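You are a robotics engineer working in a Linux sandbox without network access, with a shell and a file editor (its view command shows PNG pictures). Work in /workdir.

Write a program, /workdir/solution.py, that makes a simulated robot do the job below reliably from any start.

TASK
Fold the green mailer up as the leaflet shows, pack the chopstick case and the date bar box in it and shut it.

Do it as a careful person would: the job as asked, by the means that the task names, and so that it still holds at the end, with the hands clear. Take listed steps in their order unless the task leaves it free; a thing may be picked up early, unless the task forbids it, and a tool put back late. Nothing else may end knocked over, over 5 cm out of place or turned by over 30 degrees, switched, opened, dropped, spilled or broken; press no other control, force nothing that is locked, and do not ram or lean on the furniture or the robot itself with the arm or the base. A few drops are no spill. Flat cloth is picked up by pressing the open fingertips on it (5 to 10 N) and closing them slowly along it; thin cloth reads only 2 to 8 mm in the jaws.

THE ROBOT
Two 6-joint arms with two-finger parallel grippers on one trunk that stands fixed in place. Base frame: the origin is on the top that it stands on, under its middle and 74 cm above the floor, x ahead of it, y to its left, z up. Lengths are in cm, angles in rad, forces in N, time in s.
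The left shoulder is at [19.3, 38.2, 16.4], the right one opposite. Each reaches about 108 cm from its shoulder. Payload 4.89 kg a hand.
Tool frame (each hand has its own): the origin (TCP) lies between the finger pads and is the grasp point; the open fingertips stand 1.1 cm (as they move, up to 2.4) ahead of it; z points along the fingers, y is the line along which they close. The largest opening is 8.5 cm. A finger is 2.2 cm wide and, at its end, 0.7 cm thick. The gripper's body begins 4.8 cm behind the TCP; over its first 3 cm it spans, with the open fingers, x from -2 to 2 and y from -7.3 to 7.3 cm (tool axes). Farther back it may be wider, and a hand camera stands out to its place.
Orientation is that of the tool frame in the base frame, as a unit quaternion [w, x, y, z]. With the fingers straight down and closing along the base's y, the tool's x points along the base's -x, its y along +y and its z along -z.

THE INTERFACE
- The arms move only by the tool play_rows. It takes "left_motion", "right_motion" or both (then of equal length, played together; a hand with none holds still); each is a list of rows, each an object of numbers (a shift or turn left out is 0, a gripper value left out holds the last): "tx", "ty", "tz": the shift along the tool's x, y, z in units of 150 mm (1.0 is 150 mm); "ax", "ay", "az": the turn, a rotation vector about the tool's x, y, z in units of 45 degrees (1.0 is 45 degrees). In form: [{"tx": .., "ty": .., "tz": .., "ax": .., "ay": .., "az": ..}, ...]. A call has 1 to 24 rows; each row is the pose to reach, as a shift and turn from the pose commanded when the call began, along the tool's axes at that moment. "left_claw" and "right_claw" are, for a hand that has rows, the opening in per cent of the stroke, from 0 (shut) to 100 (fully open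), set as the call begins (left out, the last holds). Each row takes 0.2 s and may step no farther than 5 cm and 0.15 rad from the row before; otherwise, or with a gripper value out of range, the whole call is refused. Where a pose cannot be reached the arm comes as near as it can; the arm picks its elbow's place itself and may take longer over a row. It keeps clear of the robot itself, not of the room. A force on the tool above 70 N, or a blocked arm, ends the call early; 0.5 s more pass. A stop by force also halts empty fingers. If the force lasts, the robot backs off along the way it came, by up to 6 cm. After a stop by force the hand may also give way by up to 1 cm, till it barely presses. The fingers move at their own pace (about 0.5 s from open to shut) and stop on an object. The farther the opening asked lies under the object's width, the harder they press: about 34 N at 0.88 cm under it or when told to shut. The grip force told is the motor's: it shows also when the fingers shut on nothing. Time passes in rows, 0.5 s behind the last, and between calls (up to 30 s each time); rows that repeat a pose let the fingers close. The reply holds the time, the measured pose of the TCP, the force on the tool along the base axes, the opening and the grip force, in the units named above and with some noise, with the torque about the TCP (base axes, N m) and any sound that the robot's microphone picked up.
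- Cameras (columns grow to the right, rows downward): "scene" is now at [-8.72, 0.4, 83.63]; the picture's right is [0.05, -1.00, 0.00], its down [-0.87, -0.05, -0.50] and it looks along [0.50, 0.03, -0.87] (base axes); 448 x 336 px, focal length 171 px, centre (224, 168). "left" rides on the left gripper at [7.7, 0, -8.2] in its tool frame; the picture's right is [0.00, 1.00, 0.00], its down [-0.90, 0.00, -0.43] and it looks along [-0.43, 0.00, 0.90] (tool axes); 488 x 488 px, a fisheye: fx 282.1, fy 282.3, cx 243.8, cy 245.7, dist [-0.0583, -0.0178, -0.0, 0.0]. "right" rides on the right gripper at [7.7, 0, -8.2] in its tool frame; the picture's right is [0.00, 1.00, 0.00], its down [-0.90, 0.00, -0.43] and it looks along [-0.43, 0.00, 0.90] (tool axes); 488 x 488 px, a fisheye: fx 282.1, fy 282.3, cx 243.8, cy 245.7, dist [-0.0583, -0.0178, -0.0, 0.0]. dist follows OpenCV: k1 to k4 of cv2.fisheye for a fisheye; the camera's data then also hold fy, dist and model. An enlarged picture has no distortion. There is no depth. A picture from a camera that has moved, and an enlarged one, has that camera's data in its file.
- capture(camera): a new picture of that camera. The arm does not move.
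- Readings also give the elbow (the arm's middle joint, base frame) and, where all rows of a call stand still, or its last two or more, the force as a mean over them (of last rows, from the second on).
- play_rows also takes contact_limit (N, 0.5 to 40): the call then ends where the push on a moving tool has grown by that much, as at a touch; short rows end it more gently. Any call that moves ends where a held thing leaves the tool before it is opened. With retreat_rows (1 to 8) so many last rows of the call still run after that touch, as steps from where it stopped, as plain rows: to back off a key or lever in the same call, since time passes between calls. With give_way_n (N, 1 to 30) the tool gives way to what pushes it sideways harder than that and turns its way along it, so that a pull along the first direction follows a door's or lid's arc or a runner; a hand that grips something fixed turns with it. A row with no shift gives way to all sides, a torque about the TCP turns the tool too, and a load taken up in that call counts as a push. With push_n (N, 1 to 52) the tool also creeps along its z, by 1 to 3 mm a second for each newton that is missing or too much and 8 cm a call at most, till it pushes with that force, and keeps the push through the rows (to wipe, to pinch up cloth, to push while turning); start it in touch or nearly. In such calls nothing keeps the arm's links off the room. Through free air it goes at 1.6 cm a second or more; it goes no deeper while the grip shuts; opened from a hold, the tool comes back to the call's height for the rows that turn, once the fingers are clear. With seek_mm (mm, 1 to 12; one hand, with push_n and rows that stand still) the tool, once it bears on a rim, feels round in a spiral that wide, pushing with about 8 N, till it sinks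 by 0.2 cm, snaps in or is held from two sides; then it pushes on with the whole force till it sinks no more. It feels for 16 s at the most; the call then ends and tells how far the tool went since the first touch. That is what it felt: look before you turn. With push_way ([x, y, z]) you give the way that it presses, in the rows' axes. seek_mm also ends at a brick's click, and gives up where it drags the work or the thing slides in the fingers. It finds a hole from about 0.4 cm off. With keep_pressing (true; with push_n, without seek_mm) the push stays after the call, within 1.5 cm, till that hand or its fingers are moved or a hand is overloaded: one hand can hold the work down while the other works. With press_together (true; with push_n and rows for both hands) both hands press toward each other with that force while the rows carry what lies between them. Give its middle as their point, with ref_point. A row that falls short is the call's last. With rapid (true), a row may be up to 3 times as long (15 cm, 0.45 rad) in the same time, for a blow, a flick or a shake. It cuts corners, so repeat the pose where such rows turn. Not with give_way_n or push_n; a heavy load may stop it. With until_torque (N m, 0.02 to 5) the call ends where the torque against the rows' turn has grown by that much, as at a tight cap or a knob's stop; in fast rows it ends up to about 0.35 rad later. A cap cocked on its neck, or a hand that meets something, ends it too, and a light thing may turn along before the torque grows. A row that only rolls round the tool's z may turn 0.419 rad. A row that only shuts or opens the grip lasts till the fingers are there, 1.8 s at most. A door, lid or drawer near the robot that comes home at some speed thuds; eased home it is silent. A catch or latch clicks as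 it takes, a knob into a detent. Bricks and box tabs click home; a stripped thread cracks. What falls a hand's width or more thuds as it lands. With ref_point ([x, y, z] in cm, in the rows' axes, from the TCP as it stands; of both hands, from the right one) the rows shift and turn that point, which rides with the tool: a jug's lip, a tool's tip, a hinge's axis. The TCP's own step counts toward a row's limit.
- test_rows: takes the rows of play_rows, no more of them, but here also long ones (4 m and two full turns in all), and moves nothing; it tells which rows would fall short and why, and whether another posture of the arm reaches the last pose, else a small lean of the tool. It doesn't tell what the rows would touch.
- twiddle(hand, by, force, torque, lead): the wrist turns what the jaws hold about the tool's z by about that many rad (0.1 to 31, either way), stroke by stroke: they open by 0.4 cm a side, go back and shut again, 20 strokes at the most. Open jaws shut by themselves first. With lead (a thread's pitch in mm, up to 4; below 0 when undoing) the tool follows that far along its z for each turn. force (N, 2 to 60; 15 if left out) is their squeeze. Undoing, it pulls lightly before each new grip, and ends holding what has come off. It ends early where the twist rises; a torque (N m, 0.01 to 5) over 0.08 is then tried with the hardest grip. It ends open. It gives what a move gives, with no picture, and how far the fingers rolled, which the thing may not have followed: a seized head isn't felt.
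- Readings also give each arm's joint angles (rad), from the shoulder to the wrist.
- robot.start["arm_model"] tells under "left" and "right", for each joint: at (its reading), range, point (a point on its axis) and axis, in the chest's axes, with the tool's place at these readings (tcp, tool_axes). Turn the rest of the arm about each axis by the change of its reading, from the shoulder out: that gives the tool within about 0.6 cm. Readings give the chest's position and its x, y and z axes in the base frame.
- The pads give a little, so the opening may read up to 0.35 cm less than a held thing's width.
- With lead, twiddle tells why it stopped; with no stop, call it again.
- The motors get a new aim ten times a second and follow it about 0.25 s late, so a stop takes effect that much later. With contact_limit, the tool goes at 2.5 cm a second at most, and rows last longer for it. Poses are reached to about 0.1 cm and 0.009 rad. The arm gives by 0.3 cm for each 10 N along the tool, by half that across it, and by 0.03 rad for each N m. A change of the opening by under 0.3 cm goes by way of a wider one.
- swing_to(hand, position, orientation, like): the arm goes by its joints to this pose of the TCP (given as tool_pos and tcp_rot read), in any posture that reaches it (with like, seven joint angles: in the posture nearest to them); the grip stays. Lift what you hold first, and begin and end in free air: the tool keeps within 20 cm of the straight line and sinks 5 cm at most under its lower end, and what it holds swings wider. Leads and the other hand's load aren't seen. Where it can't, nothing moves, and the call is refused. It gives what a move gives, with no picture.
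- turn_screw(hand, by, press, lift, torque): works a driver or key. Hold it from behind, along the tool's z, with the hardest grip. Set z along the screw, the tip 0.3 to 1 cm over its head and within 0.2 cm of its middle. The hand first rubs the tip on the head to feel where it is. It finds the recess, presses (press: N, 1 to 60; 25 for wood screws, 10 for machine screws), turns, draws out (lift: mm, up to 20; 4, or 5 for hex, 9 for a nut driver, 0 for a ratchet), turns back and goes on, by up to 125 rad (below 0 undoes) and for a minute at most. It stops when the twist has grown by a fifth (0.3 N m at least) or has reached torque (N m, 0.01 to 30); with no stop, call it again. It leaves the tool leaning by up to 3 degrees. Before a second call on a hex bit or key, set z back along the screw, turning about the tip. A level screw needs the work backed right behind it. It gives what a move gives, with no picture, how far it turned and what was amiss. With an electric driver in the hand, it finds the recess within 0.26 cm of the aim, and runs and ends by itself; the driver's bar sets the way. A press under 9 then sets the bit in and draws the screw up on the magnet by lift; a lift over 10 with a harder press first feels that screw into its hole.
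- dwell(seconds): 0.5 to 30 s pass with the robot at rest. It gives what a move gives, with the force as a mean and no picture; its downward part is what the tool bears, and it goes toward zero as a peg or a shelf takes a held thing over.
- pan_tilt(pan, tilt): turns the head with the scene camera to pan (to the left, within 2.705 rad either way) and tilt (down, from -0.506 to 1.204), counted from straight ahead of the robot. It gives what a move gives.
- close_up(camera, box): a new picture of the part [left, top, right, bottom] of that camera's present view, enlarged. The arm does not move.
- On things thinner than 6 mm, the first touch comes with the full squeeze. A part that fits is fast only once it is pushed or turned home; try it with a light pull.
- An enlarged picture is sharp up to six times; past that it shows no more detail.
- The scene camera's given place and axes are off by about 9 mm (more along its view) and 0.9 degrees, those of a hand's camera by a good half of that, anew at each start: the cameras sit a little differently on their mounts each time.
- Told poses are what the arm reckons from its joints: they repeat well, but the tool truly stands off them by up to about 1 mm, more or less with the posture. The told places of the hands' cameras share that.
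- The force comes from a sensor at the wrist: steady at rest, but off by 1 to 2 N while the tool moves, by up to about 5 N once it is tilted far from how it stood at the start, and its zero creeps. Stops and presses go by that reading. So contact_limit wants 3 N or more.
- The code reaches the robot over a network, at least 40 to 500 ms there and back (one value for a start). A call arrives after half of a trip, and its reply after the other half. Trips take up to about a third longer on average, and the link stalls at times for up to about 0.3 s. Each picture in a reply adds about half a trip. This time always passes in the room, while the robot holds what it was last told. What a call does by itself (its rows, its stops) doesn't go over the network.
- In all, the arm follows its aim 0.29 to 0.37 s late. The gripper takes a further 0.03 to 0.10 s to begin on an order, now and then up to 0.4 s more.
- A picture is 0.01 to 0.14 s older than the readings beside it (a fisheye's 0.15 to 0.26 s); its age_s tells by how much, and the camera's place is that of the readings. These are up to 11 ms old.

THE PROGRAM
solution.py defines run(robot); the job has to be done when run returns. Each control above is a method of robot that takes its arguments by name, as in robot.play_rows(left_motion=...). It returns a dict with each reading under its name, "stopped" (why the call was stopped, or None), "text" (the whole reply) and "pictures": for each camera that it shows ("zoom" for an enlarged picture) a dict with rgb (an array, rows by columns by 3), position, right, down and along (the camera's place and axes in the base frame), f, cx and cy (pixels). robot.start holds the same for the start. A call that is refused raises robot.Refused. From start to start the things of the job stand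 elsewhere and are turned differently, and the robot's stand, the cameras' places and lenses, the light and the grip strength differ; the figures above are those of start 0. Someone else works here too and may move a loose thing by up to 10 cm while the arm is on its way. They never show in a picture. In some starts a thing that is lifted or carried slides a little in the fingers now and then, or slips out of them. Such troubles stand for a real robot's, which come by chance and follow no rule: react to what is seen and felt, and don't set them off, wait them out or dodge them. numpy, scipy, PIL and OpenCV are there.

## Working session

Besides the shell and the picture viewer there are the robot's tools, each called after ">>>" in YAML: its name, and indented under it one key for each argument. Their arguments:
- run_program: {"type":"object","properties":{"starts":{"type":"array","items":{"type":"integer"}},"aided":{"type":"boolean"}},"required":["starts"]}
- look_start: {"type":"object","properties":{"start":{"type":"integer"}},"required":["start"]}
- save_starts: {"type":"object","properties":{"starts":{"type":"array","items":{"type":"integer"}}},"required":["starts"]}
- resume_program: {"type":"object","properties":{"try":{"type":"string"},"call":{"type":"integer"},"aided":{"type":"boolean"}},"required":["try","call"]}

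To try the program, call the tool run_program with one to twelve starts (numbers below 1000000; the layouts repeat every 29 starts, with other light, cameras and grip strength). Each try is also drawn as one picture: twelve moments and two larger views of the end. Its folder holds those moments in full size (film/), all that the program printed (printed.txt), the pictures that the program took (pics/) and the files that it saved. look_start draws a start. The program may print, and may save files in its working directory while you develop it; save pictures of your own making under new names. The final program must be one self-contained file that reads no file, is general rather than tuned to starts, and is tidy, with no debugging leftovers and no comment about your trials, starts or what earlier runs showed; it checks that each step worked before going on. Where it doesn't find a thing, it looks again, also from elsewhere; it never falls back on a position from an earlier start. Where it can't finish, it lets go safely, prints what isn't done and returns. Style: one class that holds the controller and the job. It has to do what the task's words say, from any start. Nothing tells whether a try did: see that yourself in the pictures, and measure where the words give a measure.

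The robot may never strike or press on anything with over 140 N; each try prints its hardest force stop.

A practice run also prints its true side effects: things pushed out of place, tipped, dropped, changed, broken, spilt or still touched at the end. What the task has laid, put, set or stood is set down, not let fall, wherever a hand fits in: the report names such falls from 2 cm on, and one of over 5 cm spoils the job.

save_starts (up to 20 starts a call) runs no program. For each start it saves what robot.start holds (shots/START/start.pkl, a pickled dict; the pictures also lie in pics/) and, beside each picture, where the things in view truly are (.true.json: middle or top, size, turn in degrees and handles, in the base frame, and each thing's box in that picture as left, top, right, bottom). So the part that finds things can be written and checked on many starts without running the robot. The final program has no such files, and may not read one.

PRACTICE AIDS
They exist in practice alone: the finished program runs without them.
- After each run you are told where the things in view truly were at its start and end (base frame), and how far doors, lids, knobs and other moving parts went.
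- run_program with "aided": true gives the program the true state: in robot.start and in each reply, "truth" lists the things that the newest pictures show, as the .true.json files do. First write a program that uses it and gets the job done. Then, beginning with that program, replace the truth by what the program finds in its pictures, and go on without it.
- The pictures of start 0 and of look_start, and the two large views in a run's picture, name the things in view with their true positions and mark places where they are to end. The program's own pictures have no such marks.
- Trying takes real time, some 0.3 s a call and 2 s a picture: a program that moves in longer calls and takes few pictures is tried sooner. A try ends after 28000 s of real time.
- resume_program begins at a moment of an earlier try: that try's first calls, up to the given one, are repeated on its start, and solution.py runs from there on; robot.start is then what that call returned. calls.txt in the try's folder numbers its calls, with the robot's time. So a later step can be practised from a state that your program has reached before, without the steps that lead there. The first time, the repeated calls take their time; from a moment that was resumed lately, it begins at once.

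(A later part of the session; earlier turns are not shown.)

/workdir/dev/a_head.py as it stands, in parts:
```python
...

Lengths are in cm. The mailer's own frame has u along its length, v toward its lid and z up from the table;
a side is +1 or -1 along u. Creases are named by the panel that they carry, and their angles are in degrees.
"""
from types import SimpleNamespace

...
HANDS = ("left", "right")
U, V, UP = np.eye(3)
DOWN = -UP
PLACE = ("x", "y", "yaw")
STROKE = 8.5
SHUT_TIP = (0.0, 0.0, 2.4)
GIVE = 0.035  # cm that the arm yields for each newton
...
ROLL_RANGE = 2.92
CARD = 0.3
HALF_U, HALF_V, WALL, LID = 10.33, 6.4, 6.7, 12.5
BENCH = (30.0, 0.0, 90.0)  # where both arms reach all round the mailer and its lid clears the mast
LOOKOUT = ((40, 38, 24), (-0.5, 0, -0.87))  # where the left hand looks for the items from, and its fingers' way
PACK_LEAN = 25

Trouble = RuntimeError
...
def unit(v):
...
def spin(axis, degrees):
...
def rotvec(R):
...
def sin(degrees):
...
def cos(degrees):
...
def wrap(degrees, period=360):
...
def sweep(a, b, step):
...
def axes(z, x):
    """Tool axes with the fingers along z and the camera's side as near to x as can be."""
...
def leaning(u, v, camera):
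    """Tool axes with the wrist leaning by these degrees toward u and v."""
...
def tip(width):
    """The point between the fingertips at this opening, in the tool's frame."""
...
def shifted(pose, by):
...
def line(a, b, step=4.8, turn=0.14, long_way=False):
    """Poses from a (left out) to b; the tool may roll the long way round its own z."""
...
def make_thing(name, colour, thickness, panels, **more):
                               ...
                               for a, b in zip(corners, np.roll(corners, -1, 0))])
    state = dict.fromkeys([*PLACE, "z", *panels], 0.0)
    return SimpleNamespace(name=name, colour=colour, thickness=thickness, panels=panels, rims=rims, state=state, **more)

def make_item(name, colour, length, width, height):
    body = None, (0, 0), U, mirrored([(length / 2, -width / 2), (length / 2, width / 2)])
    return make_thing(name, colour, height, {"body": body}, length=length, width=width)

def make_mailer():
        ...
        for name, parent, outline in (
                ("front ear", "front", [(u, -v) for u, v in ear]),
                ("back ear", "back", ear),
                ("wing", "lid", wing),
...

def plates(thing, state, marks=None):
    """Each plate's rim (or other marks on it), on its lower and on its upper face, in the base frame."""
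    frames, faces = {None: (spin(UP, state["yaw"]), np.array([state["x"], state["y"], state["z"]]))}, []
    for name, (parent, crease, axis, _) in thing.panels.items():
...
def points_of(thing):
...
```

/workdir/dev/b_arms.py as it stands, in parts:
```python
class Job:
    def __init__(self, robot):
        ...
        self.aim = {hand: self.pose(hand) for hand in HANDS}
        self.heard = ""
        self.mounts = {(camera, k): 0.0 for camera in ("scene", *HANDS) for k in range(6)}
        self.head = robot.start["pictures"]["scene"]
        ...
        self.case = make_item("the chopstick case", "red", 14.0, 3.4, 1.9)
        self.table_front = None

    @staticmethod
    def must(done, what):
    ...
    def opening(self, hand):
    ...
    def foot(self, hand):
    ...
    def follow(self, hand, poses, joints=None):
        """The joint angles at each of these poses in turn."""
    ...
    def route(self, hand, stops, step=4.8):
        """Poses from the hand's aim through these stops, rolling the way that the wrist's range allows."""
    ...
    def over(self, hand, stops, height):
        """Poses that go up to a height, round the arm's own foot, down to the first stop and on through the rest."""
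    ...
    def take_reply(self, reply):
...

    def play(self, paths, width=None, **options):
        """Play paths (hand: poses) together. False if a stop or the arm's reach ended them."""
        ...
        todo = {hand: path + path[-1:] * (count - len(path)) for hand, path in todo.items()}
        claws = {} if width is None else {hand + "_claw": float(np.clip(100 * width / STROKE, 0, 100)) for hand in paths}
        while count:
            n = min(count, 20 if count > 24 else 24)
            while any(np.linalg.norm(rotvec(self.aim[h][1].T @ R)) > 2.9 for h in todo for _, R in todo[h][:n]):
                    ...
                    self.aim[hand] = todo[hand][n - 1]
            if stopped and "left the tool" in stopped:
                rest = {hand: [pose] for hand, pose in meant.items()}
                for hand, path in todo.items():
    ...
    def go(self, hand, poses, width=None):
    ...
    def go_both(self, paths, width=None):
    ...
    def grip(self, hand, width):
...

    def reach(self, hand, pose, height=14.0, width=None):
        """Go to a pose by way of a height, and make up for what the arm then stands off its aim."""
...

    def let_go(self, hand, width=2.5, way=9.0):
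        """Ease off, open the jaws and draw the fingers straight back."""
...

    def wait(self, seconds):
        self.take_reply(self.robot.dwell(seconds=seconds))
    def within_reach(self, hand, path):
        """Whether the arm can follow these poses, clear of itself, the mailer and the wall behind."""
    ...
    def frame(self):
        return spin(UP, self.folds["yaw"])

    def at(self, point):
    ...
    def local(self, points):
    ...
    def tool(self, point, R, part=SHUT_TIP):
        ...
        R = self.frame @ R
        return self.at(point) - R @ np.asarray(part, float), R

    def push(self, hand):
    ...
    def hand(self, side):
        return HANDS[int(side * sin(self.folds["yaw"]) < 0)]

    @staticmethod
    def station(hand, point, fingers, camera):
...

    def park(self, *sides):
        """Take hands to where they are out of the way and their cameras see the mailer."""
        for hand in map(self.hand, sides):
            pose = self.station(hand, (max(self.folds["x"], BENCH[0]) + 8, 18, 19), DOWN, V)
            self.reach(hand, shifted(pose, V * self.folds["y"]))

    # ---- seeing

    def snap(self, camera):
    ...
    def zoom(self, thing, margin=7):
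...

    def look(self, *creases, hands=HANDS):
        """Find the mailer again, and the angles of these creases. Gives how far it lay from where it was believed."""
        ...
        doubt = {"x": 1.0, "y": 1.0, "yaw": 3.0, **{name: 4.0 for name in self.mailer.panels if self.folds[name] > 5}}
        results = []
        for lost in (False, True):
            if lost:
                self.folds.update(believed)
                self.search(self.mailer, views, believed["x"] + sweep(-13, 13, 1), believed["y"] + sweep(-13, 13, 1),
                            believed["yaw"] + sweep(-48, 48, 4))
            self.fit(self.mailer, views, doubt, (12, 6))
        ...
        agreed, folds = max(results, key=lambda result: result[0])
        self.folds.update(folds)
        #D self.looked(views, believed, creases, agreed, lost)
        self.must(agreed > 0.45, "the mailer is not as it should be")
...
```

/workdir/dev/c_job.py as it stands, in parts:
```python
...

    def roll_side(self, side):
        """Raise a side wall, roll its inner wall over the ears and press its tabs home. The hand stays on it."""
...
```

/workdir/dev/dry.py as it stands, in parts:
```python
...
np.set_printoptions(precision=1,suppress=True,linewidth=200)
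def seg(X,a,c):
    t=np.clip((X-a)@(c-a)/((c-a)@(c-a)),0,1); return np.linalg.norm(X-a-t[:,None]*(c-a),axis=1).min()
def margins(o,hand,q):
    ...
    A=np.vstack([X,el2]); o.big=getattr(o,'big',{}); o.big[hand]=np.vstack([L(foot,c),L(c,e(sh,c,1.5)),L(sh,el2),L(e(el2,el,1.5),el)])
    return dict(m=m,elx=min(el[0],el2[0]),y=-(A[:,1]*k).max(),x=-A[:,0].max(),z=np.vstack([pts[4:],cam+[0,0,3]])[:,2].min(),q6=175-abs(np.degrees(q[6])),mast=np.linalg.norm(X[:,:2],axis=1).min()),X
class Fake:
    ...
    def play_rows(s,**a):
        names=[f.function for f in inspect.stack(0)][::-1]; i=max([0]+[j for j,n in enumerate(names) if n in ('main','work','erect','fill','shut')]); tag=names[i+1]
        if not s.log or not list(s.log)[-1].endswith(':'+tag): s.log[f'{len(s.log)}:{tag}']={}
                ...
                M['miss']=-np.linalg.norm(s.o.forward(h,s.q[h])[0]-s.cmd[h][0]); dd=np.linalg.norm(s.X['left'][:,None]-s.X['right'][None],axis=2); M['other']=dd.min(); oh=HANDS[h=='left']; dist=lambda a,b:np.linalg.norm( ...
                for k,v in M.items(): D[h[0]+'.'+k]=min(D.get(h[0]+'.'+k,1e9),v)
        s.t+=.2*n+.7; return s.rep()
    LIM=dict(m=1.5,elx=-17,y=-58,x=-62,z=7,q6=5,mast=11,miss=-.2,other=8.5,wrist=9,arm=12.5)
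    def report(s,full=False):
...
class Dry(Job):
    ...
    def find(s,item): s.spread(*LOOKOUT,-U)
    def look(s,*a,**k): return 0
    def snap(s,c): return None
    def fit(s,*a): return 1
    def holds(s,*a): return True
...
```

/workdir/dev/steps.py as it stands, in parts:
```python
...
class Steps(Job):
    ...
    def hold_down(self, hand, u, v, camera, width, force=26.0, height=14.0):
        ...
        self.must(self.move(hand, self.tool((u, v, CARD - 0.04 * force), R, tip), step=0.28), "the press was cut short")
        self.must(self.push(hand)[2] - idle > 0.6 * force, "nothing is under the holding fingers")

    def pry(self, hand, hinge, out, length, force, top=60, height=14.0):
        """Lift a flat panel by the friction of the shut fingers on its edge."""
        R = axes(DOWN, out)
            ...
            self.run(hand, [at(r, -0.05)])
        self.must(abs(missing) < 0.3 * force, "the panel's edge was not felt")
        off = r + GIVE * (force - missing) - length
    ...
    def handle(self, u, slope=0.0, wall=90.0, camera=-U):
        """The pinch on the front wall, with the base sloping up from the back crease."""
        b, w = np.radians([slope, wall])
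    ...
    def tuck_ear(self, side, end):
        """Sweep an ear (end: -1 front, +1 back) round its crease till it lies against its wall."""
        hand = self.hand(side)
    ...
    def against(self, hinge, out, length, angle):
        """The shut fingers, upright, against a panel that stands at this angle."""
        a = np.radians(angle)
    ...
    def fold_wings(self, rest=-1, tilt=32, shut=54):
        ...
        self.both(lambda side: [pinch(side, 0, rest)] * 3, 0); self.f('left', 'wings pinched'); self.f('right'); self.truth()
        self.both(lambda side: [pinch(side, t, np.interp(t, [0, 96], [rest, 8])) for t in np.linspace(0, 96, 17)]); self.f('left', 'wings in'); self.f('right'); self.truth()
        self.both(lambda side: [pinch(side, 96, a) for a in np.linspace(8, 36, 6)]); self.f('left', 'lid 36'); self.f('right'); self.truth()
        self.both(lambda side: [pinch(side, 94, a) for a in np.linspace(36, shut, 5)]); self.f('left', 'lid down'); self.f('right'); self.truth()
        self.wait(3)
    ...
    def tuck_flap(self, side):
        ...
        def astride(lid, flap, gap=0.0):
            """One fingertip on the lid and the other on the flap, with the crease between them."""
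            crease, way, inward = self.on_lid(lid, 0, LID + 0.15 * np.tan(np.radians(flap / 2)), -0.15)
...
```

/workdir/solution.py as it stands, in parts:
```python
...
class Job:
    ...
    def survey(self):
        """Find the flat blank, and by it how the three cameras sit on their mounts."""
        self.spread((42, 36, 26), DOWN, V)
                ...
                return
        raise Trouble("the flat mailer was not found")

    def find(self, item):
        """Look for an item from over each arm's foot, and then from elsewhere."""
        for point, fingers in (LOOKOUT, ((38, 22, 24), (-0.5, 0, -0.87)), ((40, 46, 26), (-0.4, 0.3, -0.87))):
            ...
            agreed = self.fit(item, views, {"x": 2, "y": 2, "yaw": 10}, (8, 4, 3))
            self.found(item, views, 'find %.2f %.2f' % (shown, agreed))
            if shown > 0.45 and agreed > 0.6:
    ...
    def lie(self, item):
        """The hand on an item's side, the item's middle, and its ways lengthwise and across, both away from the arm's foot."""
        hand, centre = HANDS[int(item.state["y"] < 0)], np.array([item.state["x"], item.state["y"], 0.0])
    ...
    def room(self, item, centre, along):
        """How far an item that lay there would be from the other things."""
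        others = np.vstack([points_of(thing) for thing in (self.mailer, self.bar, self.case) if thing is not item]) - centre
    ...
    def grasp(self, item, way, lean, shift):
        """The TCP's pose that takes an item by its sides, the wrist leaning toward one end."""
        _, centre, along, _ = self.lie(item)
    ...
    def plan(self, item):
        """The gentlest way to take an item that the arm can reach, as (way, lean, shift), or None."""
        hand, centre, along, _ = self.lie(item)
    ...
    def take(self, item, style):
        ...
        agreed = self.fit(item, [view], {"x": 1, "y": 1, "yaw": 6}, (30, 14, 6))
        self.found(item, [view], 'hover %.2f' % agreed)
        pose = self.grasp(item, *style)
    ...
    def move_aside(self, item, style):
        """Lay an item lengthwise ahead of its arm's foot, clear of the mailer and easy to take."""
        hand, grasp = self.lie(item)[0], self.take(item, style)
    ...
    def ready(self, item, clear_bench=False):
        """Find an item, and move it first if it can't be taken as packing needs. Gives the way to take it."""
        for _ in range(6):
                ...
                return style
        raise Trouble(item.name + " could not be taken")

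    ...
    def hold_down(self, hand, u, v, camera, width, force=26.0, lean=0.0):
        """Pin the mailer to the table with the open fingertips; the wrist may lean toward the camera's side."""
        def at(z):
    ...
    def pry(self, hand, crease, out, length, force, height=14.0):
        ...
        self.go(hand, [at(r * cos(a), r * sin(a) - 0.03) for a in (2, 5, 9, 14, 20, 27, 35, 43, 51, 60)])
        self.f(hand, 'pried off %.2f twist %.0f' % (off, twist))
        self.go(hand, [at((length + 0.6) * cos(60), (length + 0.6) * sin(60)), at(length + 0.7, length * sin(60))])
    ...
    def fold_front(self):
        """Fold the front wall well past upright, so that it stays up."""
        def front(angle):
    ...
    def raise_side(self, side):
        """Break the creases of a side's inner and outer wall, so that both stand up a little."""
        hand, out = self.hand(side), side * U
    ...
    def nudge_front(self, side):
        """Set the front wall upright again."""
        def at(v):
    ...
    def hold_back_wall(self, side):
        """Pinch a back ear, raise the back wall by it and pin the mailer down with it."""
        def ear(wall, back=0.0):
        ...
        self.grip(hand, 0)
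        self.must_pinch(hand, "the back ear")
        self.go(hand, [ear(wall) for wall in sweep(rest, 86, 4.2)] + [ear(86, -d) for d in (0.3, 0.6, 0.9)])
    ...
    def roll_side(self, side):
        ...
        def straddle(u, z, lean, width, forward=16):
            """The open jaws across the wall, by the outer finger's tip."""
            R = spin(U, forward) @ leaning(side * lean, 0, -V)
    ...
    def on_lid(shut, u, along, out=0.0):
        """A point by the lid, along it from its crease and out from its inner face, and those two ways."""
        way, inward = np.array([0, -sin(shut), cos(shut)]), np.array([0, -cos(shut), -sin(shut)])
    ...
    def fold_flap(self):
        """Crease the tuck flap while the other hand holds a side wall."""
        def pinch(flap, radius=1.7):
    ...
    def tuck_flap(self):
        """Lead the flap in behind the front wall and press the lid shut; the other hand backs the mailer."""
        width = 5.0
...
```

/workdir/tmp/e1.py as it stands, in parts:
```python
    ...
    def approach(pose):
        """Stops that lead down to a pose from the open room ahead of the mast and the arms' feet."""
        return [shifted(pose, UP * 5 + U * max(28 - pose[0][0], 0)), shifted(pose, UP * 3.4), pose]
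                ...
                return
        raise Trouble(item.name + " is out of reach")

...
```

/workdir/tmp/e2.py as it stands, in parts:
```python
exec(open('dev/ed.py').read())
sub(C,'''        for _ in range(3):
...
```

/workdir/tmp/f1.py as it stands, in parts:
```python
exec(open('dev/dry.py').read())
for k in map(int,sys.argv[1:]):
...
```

```bash
cd /workdir; cat tmp/mont.py | head -20; python3 - <<'E'
from PIL import Image
a=Image.open('runs/041_start18/film/10_158s.png'); print(a.size)
b=Image.open('runs/041_start18/pics/'+sorted(__import__('os').listdir('runs/041_start18/pics'))[-3])
print(sorted(__import__('os').listdir('runs/041_start18/pics'))[-8:])
import glob
f=sorted(glob.glob('runs/041_start18/pics/*scene.png'))[-3:]
ims=[Image.open(f[1]),a,Image.open(f[2])]
W=Image.new('RGB',(1500,500))
for i,m in enumerate(ims):
    w,h=m.size; W.paste(m.crop((int(w*.25),int(h*.12),int(w*.7),int(h*.72))).resize((500,500),Image.LANCZOS),(i*500,0))
W.save('tmp/m.png')
E
```

```text
import sys, numpy as np
from PIL import Image, ImageDraw
def mont(files, out, cols, scale=1.0, labels=None):
    ims=[Image.open(f).convert('RGB') if isinstance(f,str) else Image.fromarray(f) for f in files]
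    ims=[i.resize((int(i.width*scale),int(i.height*scale)),Image.LANCZOS) for i in ims]
    w=max(i.width for i in ims);h=max(i.height for i in ims)
    rows=(len(ims)+cols-1)//cols
    M=Image.new('RGB',(w*cols,h*rows))
    d=ImageDraw.Draw(M)
    for k,i in enumerate(ims):
        M.paste(i,((k%cols)*w,(k//cols)*h))
        d.text(((k%cols)*w+3,(k//cols)*h+3),labels[k] if labels else (files[k][-28:] if isinstance(files[k],str) else str(k)),fill=(255,255,0))
    M.save(out)
if __name__=='__main__':
    mont(sys.argv[4:],sys.argv[1],int(sys.argv[2]),float(sys.argv[3]))
(640, 400)
['094_scene.json', '094_scene.png', '104_scene.json', '104_scene.png', '107_scene.json', '107_scene.png', '118_scene.json', '118_scene.png']
```

View /workdir/tmp/m.png

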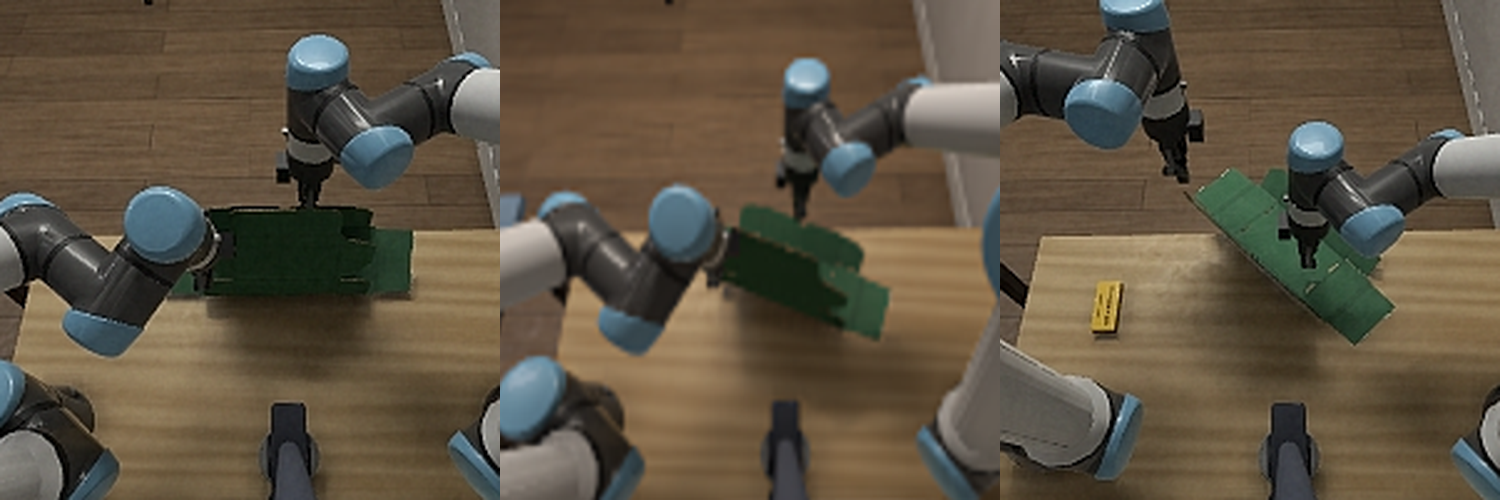

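```bash
cd /workdir; python3 tmp/mont.py tmp/m.png 3 1.15 shots/15/pics/000_scene.png shots/23/pics/000_scene.png shots/25/pics/000_scene.png; python3 - <<'E'
import json
for k in (15,23,25):
    T={}
    for c in ('scene','left','right'): T.update({t['name']:t for t in json.load(open(f'shots/{k}/pics/000_{c}.true.json'))['things']})
    print(k,[(n,t['centre'],t.get('yaw'),t.get('size')) for n,t in T.items() if not n.startswith('green mailer ')])
E
ls runs | tr '\n' ' ' | tail -c 900
```

```text
15 [('green mailer', [10.0, -17.4, 0.2], -99.0, [20.6, 12.8, 0.3]), ('chopstick case', [23.6, 12.8, 1.0], -168.0, [14.0, 3.4, 1.9]), ('date bar box', [19.9, -43.7, 1.0], 68.0, [10.5, 4.6, 2.0]), ('leaflet', [53.7, -24.9, 13.3], -94.0, [42.0, 19.3, 26.5]), ('lid', [57.5, -111.0, 10.7], -102.0, [8.2, 8.2, 1.8])]
23 [('green mailer', [11.6, -23.3, 0.2], -94.0, [20.6, 12.8, 0.3]), ('chopstick case', [20.2, 17.4, 1.0], 71.0, [14.0, 3.4, 1.9]), ('date bar box', [25.2, -52.0, 1.0], 32.0, [10.5, 4.6, 2.0]), ('leaflet', [55.1, -20.4, 13.3], -89.0, [42.0, 19.3, 26.5])]
25 [('green mailer', [12.1, 18.0, 0.2], -99.0, [20.6, 12.8, 0.3]), ('chopstick case', [28.0, 48.7, 1.0], 2.0, [14.0, 3.4, 1.9]), ('date bar box', [28.9, -9.3, 1.0], -10.0, [10.5, 4.6, 2.0]), ('leaflet', [54.8, 12.0, 13.3], -92.0, [42.0, 19.3, 26.5]), ('mug', [57.5, 67.0, 4.8], -102.0, [11.6, 7.8, 9.5])]
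002_start1 004_start15 005_start0 006_start0 007_start0 008_start0 009_start0 010_start0 011_start0 012_start0 013_start0 013_start29 014_start0 014_start29 015_start0 016_start0 016_start29 016_start58 017_start0 017_start29 017_start58 018_start58 019_start0 019_start29 019_start58 020_start0 020_start29 020_start58 021_start0 022_start0 023_start0 024_start0 024_start29 025_start0 026_start0 027_start0 028_start0 029_start0 030_start0 031_start0 032_start0 032_start29 033_start0 034_start0 035_start0 036_start0 037_start0 037_start1 037_start11 037_start12 037_start15 037_start18 037_start23 037_start25 037_start26 037_start3 037_start7 037_start9 038_start0 038_start11 038_start17 038_start18 038_start2 038_start9 039_start11 039_start12 039_start13 039_start16 039_start17 039_start2 039_start21 039_start7 040_start4 041_start17 041_start18 041_start19 041_start7 
```

View /workdir/tmp/m.png

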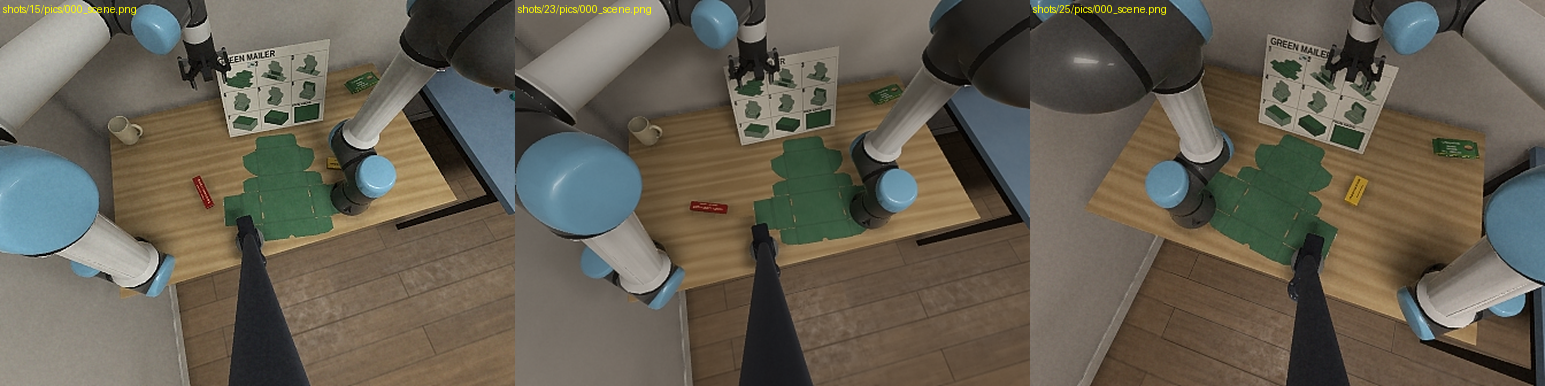

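```bash
cd /workdir; python3 - <<'E'
s=open('dev/dry.py').read()
s=s.replace("    return dict(m=m,","""    H=np.array([[0,0,2.4],[1.1,0,2.4],[-1.1,0,2.4],[2,7,-5],[-2,7,-5],[2,-7,-5],[-2,-7,-5],[10,2,-6],[10,-2,-6],[10,0,-11],[-5.5,0,-7],[-5.5,0,-13]])@R.T+p
    def board(P): # distance to the leaflet's face
        a,c=np.array([44.5,0.]),np.array([63.5,26.5]); Q=P[:,::2]; t=np.clip((Q-a)@(c-a)/((c-a)@(c-a)),0,1); d=Q-a-t[:,None]*(c-a)
        return np.minimum(np.linalg.norm(d,axis=1)*np.where((d[:,0]>0)&(t<1),-1,1),69-P[:,0])
    lf=min(board(H).min(),board(X[:-9]).min()-6,board(X[-9:-3]).min()-4.5)
    return dict(leaf=lf if LEAF else 99,m=m,""")
s=s.replace("def seg(","LEAF=False\ndef seg(",1).replace("LIM=dict(m=1.5,","LIM=dict(leaf=2,m=1.5,")
s=s.replace("z=np.vstack([pts[4:],cam+[0,0,3]])[:,2].min()","z=np.vstack([pts[4:],cam+[0,0,3]])[:,2].min()")
s=s.replace("    def look(s,*a,**k): return 0\n","    def look(s,*a,**k): return 0\n    def push(s,h): return np.array([0,0,50.])\n")
open('dev/dry.py','w').write(s)
E
cat > tmp/l1.py <<'E'
exec(open('dev/dry.py').read())
LEAF=True; BENCH=(float(sys.argv[1]),0.,90.)
Dry.push=lambda s,h: np.zeros(3) if inspect.stack(0)[1].function!='roll_side' else np.array([0,0,50.])
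r=Fake(4); b=Dry(r,4); b.table_front=float(sys.argv[2])
b.work(); r.report()
E
python3 tmp/l1.py 30 36.5; python3 tmp/l1.py 27.5 36.5
```

```text
   3:fetch r.leaf 0.5 l.elx -17.2
   4:raise_back r.leaf 0.6 l.elx -21.5 l.y -60.9
   5:fold_front r.leaf -1.8
   7:tuck_ears r.leaf -3.5 r.m 1.3
   9:tuck_ears l.leaf -3.5 l.m 1.3
   11:nudge_front l.leaf 1.9
   17:raise_side r.m 1.4
   28:fold_flap r.leaf -6.4
   30:fold_wings l.leaf -22.0 l.elx -25.0 l.x -74.1 r.leaf -22.0 r.elx -25.0 r.x -74.1
   31:park r.leaf -19.8 r.x -74.1 l.leaf -19.8 l.x -74.1
   32:tuck_flap l.elx -20.1
   33:park l.elx -19.5
   t 590
   3:fetch r.leaf 0.5 l.elx -17.2
   4:raise_back l.elx -22.7 l.y -61.1 l.mast 10.9
   5:fold_front r.leaf 0.3
   7:tuck_ears r.leaf -1.4 r.m -0.4 r.elx -18.3
   9:tuck_ears l.leaf -1.4 l.m -0.4 l.elx -18.3
   10:raise_side l.m 1.2 l.elx -18.0
   17:raise_side r.m -0.5 r.elx -19.8
   26:pack r.m 0.9
   28:fold_flap r.leaf -6.4
   30:fold_wings l.leaf -20.0 l.elx -25.0 l.x -71.8 r.leaf -20.0 r.elx -25.0 r.x -71.8
   31:park r.leaf -17.8 r.x -71.8 l.leaf -17.8 l.x -71.8
   32:tuck_flap l.elx -22.1
   33:park l.elx -21.7
   t 591
```

```bash
cd /workdir; python3 - <<'E'
import json,numpy as np
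from PIL import Image
# corners read off the montage (scale 1.15)
C={15:[(329,40),(325,127),(229,137)],23:[(836-515,47),(836-515,131),(741-515,145)],25:[(1268-1030,35),(1259-1030,121),(1363-1030,153),(1399-1030,62)]}
for k,cs in C.items():
    J=json.load(open(f'shots/{k}/pics/000_scene.json'))
    for (x,y),z in zip(cs,(26.5,0,0,26.5)):
        d=np.array(J['along'])+np.array(J['right'])*(x/1.15-J['cx'])/J['f']+np.array(J['down'])*(y/1.15-J['cy'])/J['f']
        p=np.array(J['position']); print(k,(p+d*(z-p[2])/d[2]).round(1))
E
```

```text
15 [ 57.3 -48.2  26.5]
15 [ 38.9 -47.5   0. ]
15 [45.9 -5.   0. ]
23 [ 60.6 -39.4  26.5]
23 [ 43.5 -41.3   0. ]
23 [45.1  0.9  0. ]
25 [62.  31.5 26.5]
25 [47.9 32.4 -0. ]
25 [ 46.  -10.2   0. ]
25 [ 62.9 -10.5  26.5]
```

```bash
cd /workdir; python3 - <<'E'
s=open('dev/dry.py').read()
s=s.replace("    lf=min(board(H).min(),board(X[:-9]).min()-6,board(X[-9:-3]).min()-4.5)","    LL=np.r_[board(H),board(X[:-9])-6,board(X[-9:-3])-4.5]; lf=LL.min(); o.part=(int(LL.argmin())-12,np.vstack([H,X])[LL.argmin()].round())")
s=s.replace("                for k,v in M.items():","                if M['leaf']<min(D.get(h[0]+'.leaf',9),2): s.why=getattr(s,'why',{}); s.why[list(s.log)[-1],h[0]]=(round(M['leaf'],1),s.o.part,[f.lineno for f in inspect.stack(0)][::-1][i+1:i+3],s.cmd[h][0].round())\n                for k,v in M.items():")
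s=s.replace("tag=names[i+1]","tag=names[i+1]")
open('dev/dry.py','w').write(s)
E
cat >> tmp/l1.py <<'E'
src=build.final().split('\n')
for k,v in r.why.items(): print(k,v[0],v[1],v[3],src[v[2][0]-1].strip()[:60],'|',src[v[2][1]-1].strip()[:50])
E
python3 tmp/l1.py 28 36.5 | grep '^('
```

```text
('3:fetch', 'r') 0.5 (-5, array([50., 11.,  9.])) [40. 11.  3.] self.pry("right", np.array([2.5, -HALF_V, 0]), -V, WALL, 12) | self.go(hand, [at(length + d, z) for d, z in ((0.7
('5:fold_front', 'r') -0.1 (-5, array([52., -8., 10.])) [42. -6.  4.] self.reach("right", front(22), 11, 0) | self.go(hand, self.over(hand, [pose], height), wid
('7:tuck_ears', 'r') -1.8 (-7, array([ 49., -17.,   4.])) [ 41. -15.   4.] self.tuck_ear(side, -1) | self.reach(hand, shifted(behind, self.frame @ V * 
('9:tuck_ears', 'l') -1.8 (-9, array([49., 17.,  4.])) [41. 15.  4.] self.tuck_ear(side, -1) | self.reach(hand, shifted(behind, self.frame @ V * 
('28:fold_flap', 'r') -6.4 (24, array([56., -4., 15.])) [29. -4. 19.] self.go("right", [pinch(flap) for flap in np.linspace(0, 100 | self.must(self.play({hand: list(poses)}, width), "
('30:fold_wings', 'l') -20.4 (24, array([71.,  7., 12.])) [44.  8. 10.] both([(94, 54, back) for back in (2, 5, 9, 12)]) | self.go_both({self.hand(side): self.route(self.han
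('30:fold_wings', 'r') -20.4 (24, array([71., -7., 12.])) [44. -8. 10.] both([(94, 54, back) for back in (2, 5, 9, 12)]) | self.go_both({self.hand(side): self.route(self.han
('31:park', 'r') -18.2 (24, array([71., -7., 16.])) [44. -8. 14.] self.reach(hand, shifted(pose, V * self.folds["y"])) | self.go(hand, self.over(hand, [pose], height), wid
('31:park', 'l') -18.2 (24, array([71.,  7., 16.])) [44.  8. 14.] self.reach(hand, shifted(pose, V * self.folds["y"])) | self.go(hand, self.over(hand, [pose], height), wid
```

```bash
cd /workdir; cat > tmp/l2.py <<'E'
exec(open('dev/dry.py').read())
Dry.push=lambda s,h: np.zeros(3) if inspect.stack(0)[1].function!='roll_side' else np.array([0,0,50.])
r=Fake(1); b=Dry(r,1); b.work()
print('; '.join('%s %s'%(n,'/'.join('%.0f'%-D[k] if k in D else '-' for k in ('l.y','r.y'))) for n,D in r.log.items()))
E
python3 tmp/l2.py; ls runs/037_start15/pics | head -30 | tr '\n' ' '; python3 tmp/mont.py tmp/m.png 2 1.7 $(ls runs/037_start15/pics/*scene.png | tail -1) $(ls runs/037_start23/pics/*scene.png | tail -1)
```

```text
0:survey 50/53; 1:ready 51/51; 2:park 48/50; 3:fetch 47/46; 4:raise_back 61/45; 5:fold_front 44/38; 6:park 45/44; 7:tuck_ears 44/46; 8:park 44/-; 9:tuck_ears 46/44; 10:raise_side 45/-; 11:nudge_front 46/-; 12:park 44/45; 13:hold_back_wall -/51; 14:roll_side 44/-; 15:let_go -/43; 16:park -/45; 17:raise_side -/45; 18:roll_side -/47; 19:let_go -/37; 20:park -/44; 21:let_go 35/-; 22:park 44/-; 23:pack 51/51; 24:shove_back 41/-; 25:park 44/-; 26:pack 51/58; 27:park 49/44; 28:fold_flap 44/47; 29:park 42/42; 30:fold_wings 44/44; 31:park 44/44; 32:tuck_flap 52/47; 33:park 50/44
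000_left.json 000_left.png 000_right.json 000_right.png 000_scene.json 000_scene.png 003_scene.json 003_scene.png 004_zoom.json 004_zoom.png 006_left.json 006_left.png 007_right.json 007_right.png 010_left.json 010_left.png 011_right.json 011_right.png 013_left.json 013_left.png 014_right.json 014_right.png 017_left.json 017_left.png 018_right.json 018_right.png 019_scene.json 019_scene.png 
```

View /workdir/tmp/m.png

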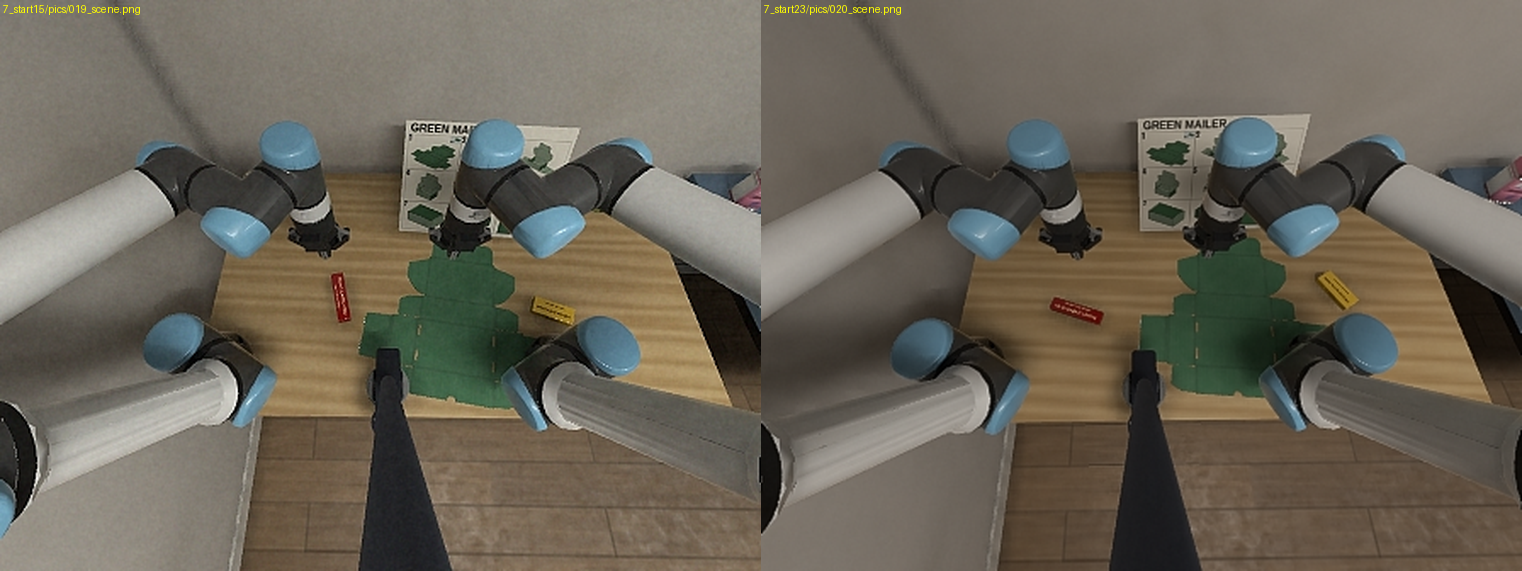

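```bash
cd /workdir; python3 - <<'E'
import json,numpy as np
def P(f,x,y,z,sc=1.7):
    J=json.load(open(f)); d=np.array(J['along'])+np.array(J['right'])*(x/sc-J['cx'])/J['f']+np.array(J['down'])*(y/sc-J['cy'])/J['f']
    p=np.array(J['position']); return (p+d*(z-p[2])/d[2]).round(1)
f='runs/037_start15/pics/019_scene.json'; print(P(f,263,425,-74),P(f,243,570,-74),P(f,225,255,0),P(f,213,320,0),P(f,330,172,0))
f='runs/037_start23/pics/020_scene.json'; print(P(f,1014-761,425,-74),P(f,997-761,570,-74),P(f,975-761,255,0),P(f,963-761,320,0),P(f,1080-761,172,0))
E
```

```text
[ -7.4  52.7 -74. ] [-58.3  52.7 -74. ] [37.6 45.9  0. ] [17.6 45.2  0. ] [69.4 17.1  0. ]
[ -6.4  55.8 -74. ] [-56.5  54.3 -74. ] [36.9 47.8  0. ] [17.5 46.9  0. ] [67.6 20.1  0. ]
```

```bash
cd /workdir; mkdir -p old; cp dev/a_head.py dev/b_arms.py dev/c_job.py old/; cat > tmp/e3.py <<'E'
exec(open('dev/ed.py').read())
# ---- head
sub(A,'''Lengths are in cm. The mailer's own frame has u along its length, v toward its lid and z up from the table;
a side is +1 or -1 along u. Creases are named by the panel that they carry, and their angles are in degrees.''',
'''Lengths are in cm. The mailer's own frame has u along its length, v toward its lid and z up from the table;
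a side is +1 or -1 along u. That frame may be flipped along u, which mirrors the whole job and swaps the hands.
Creases are named by the panel that they carry, and their angles are in degrees.''')
sub(A,'''BENCH = (30.0, 0.0, 90.0)  # where both arms reach all round the mailer and its lid clears the mast
LOOKOUT = ((40, 38, 24), (-0.5, 0, -0.87))  # where the left hand looks for the items from, and its fingers' way
''','''LOOKOUT = ((40, 38, 24), (-0.5, 0, -0.87))  # where the left hand looks for the items from, and its fingers' way
''')
sub(A,'''    state = dict.fromkeys([*PLACE, "z", *panels], 0.0)
''','''    state = {**dict.fromkeys([*PLACE, "z", *panels], 0.0), "flip": 1.0}
''')
sub(A,'''{"body": body}, length=length, width=width)''','''{"body": body}, length=length, width=width, side=0)''')
sub(A,'''def plates(thing, state, marks=None):''','''def frame_of(state):
    return spin(UP, state["yaw"]) * [state["flip"], 1, 1]


def plates(thing, state, marks=None):''')
sub(A,'''{None: (spin(UP, state["yaw"]), np.array(''','''{None: (frame_of(state), np.array(''')
# ---- arms
sub(B,'''        self.heard = ""
        self.mounts''','''        self.held = {}  # hand: what is in its jaws, their opening, and the height that it was taken at
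        self.heard = ""
        self.mounts''')
sub(B,'''        self.table_front = None
''','''        self.bench = self.flap_bench = self.wing_bench = self.lid_bench = None  # where the mailer is worked on
''')
sub(B,'''        claws = {} if width is None else {hand + "_claw": float(np.clip(100 * width / STROKE, 0, 100)) for hand in paths}
''','''        claws = {} if width is None else {hand + "_claw": float(np.clip(100 * width / STROKE, 0, 100)) for hand in paths}
        self.held = {hand: load for hand, load in self.held.items() if hand + "_claw" not in claws}
''')
sub(B,'''            if stopped and "left the tool" in stopped:
''','''            self.check_loads()
            if stopped and "left the tool" in stopped:
''')
sub(B,'''    def play(self, paths, width=None, **options):''','''    def note_load(self, hand, what, width):
        """Make sure that the shut jaws hold something this thick, and watch it from now on."""
        self.must(abs(self.opening(hand) - width) < min(0.5 * width + 0.05, 0.45), what + " is not in the jaws")
        self.held[hand] = what, self.opening(hand), self.aim[hand][0][2]

    def check_loads(self):
        for hand, (what, width, _) in list(self.held.items()):
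            if self.opening(hand) < width - min(width / 2, 0.45):
                del self.held[hand]
                raise Trouble(what + " has slipped out of the jaws")

    def play(self, paths, width=None, **options):''')
between(B,'    def reach(self, hand, pose, height=14.0, width=None):','    def let_go(self','''    def pinch(self, hand, what, width=CARD):
        self.grip(hand, 0)
        self.note_load(hand, what, width)

    def reach(self, hand, pose, height=14.0, width=None, loose=False):
        """Go to a pose by way of a height, and make up for what the arm then stands off its aim.

        If the mailer lies loose, see from that height that it is still in its place.
        """
        if loose:
            self.go(hand, self.over(hand, [shifted(pose, UP * max(height - pose[0][2], 0))], height), width)
            self.glance()
        self.go(hand, self.over(hand, [pose], height), width)
        p, R = self.pose(hand)
        if np.linalg.norm(p - pose[0]) > 0.12 or np.linalg.norm(rotvec(R.T @ pose[1])) > 0.012:
            self.aim[hand] = p, R
            self.go(hand, [pose])

''')
sub(B,'''    def wait(self, seconds):''','''    def clear(self):
        """After a mishap: lower what is held, let go of it, and take both hands up and away."""
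        loads, self.held = self.held, {}
        for hand, (_, _, height) in loads.items():
            p, R = self.pose(hand)
            self.play({hand: [(np.r_[p[:2], min(p[2], height)], R)]}, contact_limit=5)
        for hand in HANDS:
            pose = self.pose(hand)
            self.play({hand: [pose]})
            back = [shifted(pose, -pose[1][:, 2] * d) for d in (0, 0, 1, 4, 8)]
            away = shifted(back[-1], 5 * U + 3 * V * np.sign(self.foot(hand)[1]) + UP * max(26 - back[-1][0][2], 0))
            self.play({hand: back + [away]}, self.opening(hand) + 1.5)
        for hand in HANDS:
            self.play({hand: self.over(hand, [self.station(hand, (38, 22, 28), DOWN, V)], 28)}, 0)

    def wait(self, seconds):''')
sub(B,'''        return spin(UP, self.folds["yaw"])
''','''        return frame_of(self.folds)
''')
sub(B,'''        return self.at(point) - R @ np.asarray(part, float), R
''','''        return self.at(point) - R @ np.asarray(part, float), R * [1, self.folds["flip"], 1]
''')
sub(B,'''        return HANDS[int(side * sin(self.folds["yaw"]) < 0)]
''','''        """The hand that works on this side of the mailer when it is on the bench."""
        return HANDS[int(side * self.folds["flip"] < 0)]
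''')
between(B,'    def park(self, *sides):','    # ---- seeing','''    def park(self, *sides):
        """Take hands to where they are out of the way and their cameras see the mailer."""
        for hand in map(self.hand, sides):
            pose = shifted(self.station(hand, (38, 18, 19), DOWN, V), V * np.clip(self.folds["y"], -12, 12))
            if np.linalg.norm(pose[0] - self.aim[hand][0]) > 1.5:
                self.go(hand, self.over(hand, [pose], 14), 0)

''')
between(B,'    def look(self, *creases, hands=HANDS):','        results = []','''    def glance(self):
        """Make sure that the mailer lies where it is believed to."""
        believed = dict(self.folds)
        agreed = self.fit(self.mailer, [self.zoom(self.mailer, 12)], {"x": 1.0, "y": 1.0, "yaw": 3.0}, (8, 4))
        moved = np.hypot(self.folds["x"] - believed["x"], self.folds["y"] - believed["y"])
        #D self.glanced(agreed, moved)
        self.folds.update(believed)
        self.must(agreed > 0.6 and moved < 1.5, "the mailer has moved")

    def look(self, *creases, hands=HANDS):
        """Find the mailer again, and the angles of these creases. Gives how far it lay from where it was believed."""
        before, believed = points_of(self.mailer), dict(self.folds)
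        views = [self.zoom(self.mailer, 12), *map(self.snap, hands)]
        doubt = {"x": 1.0, "y": 1.0, "yaw": 3.0, **{name: 4.0 for name in self.mailer.panels if self.folds[name] > 5}}
''')
sub(B,'''        self.folds.update(folds)
        #D self.looked''','''        self.folds.update(believed)
        self.folds.update({key: folds[key] for key in (*PLACE, *creases)})
        #D self.looked''')
E
python3 tmp/e3.py; cat > dev/c_job.py <<'E'
    def survey(self):
        """Find the flat blank, and by it how the three cameras sit on their mounts."""
        self.spread((42, 30, 26), DOWN, V)
        self.take_reply(self.robot.pan_tilt(pan=0.0, tilt=1.15))
        for _ in range(3):
            self.mounts, views = dict.fromkeys(self.mounts, 0.0), []
            for point, camera in (((26, 14, 22), U), ((32, 13, 22), -U), ((30, 12, 22), V)):
                self.spread(point, DOWN, camera)
                views += map(self.snap, HANDS)
            self.head = self.snap("scene")
            self.search(self.mailer, [self.head], sweep(2, 44, 2), sweep(-40, 40, 2), range(-90, 270, 6))
            views.append(self.zoom(self.mailer, 4))
            self.fit(self.mailer, views[-1:], {"x": 3, "y": 3, "yaw": 6})
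            doubt = {"x": 3, "y": 3, "yaw": 4, **{key: 0.8 if key[0] == "scene" else 0.4 for key in self.mounts}}
            agreed = self.fit(self.mailer, views, doubt, (28, 14, 8, 4, 3))
            #D self.looked(views, self.folds, (), agreed, False)
            if agreed > 0.75:
                return self.choose_benches()
        raise Trouble("the flat mailer was not found")

    def choose_benches(self):
        """Places ahead of the mast where both arms reach all round the mailer, its lid toward the robot."""
        self.far_edge = points_of(self.mailer)[:, 0].max()  # the table is free up to here
        if sin(self.folds["yaw"]) > 0:
            xs = 30, *[np.clip(self.far_edge - 4.5, 32, 35.5)] * 2, 30.5
        else:  # the lid points away, and the leaflet stands beyond it, so the hands have less room ahead
            xs = 29, 23, 32, 23
            self.folds["flip"] = np.sign(self.folds["y"])
        self.bench, self.flap_bench, self.wing_bench, self.lid_bench = ((x, 0.0, 90.0) for x in xs)

    def find(self, item):
        """Look for an item from over each arm's foot, and then from elsewhere."""
        for point, fingers in (LOOKOUT, ((38, 22, 24), (-0.5, 0, -0.87)), ((40, 46, 26), (-0.4, 0.3, -0.87))):
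            self.spread(point, fingers, -U)
            views = [self.snap(camera) for camera in ("scene", *HANDS)]
            item.state["z"] = 0.0
            shown = self.search(item, views, sweep(-8, 52, 1.2), sweep(-74, 74, 1.2), range(0, 180, 12))
            agreed = self.fit(item, views, {"x": 2, "y": 2, "yaw": 10}, (8, 4, 3))
            #D self.found(item, views, 'find %.2f %.2f' % (shown, agreed))
            if shown > 0.45 and agreed > 0.6:
                return
        raise Trouble(item.name + " was not found")

    # ---- taking and laying the items

    def lie(self, item):
        """The hand on an item's side, the item's middle, and its ways lengthwise and across, both away from the arm's foot."""
        hand, centre = HANDS[int(item.state["y"] < 0)], np.array([item.state["x"], item.state["y"], 0.0])
        outward = unit(centre - self.foot(hand))
        along, across = spin(UP, item.state["yaw"]).T[:2]
        return hand, centre, along * np.sign(along @ (outward + 0.5 * U)), across * np.sign(across @ outward)

    def room(self, item, centre, along):
        """How far an item that lay there would be from the other things."""
        others = np.vstack([points_of(thing) for thing in (self.mailer, self.bar, self.case) if thing is not item]) - centre
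        return np.maximum(abs(others @ along) - item.length / 2, abs(others @ np.cross(UP, along)) - item.width / 2).min()

    def grasp(self, item, way, lean, shift):
        """The TCP's pose that takes an item by its sides, the wrist leaning toward one end."""
        _, centre, along, _ = self.lie(item)
        along = along * np.sign(along @ way)
        back = along * sin(lean) + UP * cos(lean)
        point = centre + along * shift * (item.length / 2 - 3.2) + UP * (0.3 + 1.1 * sin(lean))
        return point + back * tip(item.width)[2], axes(-back, -along)

    @staticmethod
    def approach(pose):
        """Stops that lead down to a pose from the open room ahead of the mast and the arms' feet."""
        return [shifted(pose, UP * 5 + U * max(28 - pose[0][0], 0)), shifted(pose, UP * 3.4), pose]

    def plan(self, item):
        """The gentlest way to take an item that the arm can reach, as (way, lean, shift), or None."""
        hand, centre, along, _ = self.lie(item)
        self.grip(hand, item.width + 2.4)
        for lean, shift in ((PACK_LEAN, 0), (25, 1), (12, 1), (40, 1), (50, 1)):
            for way in (along, -along):
                pose = self.grasp(item, way, lean, shift)
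                nearer = shifted(pose, 0.8 * unit(self.foot(hand) - centre))
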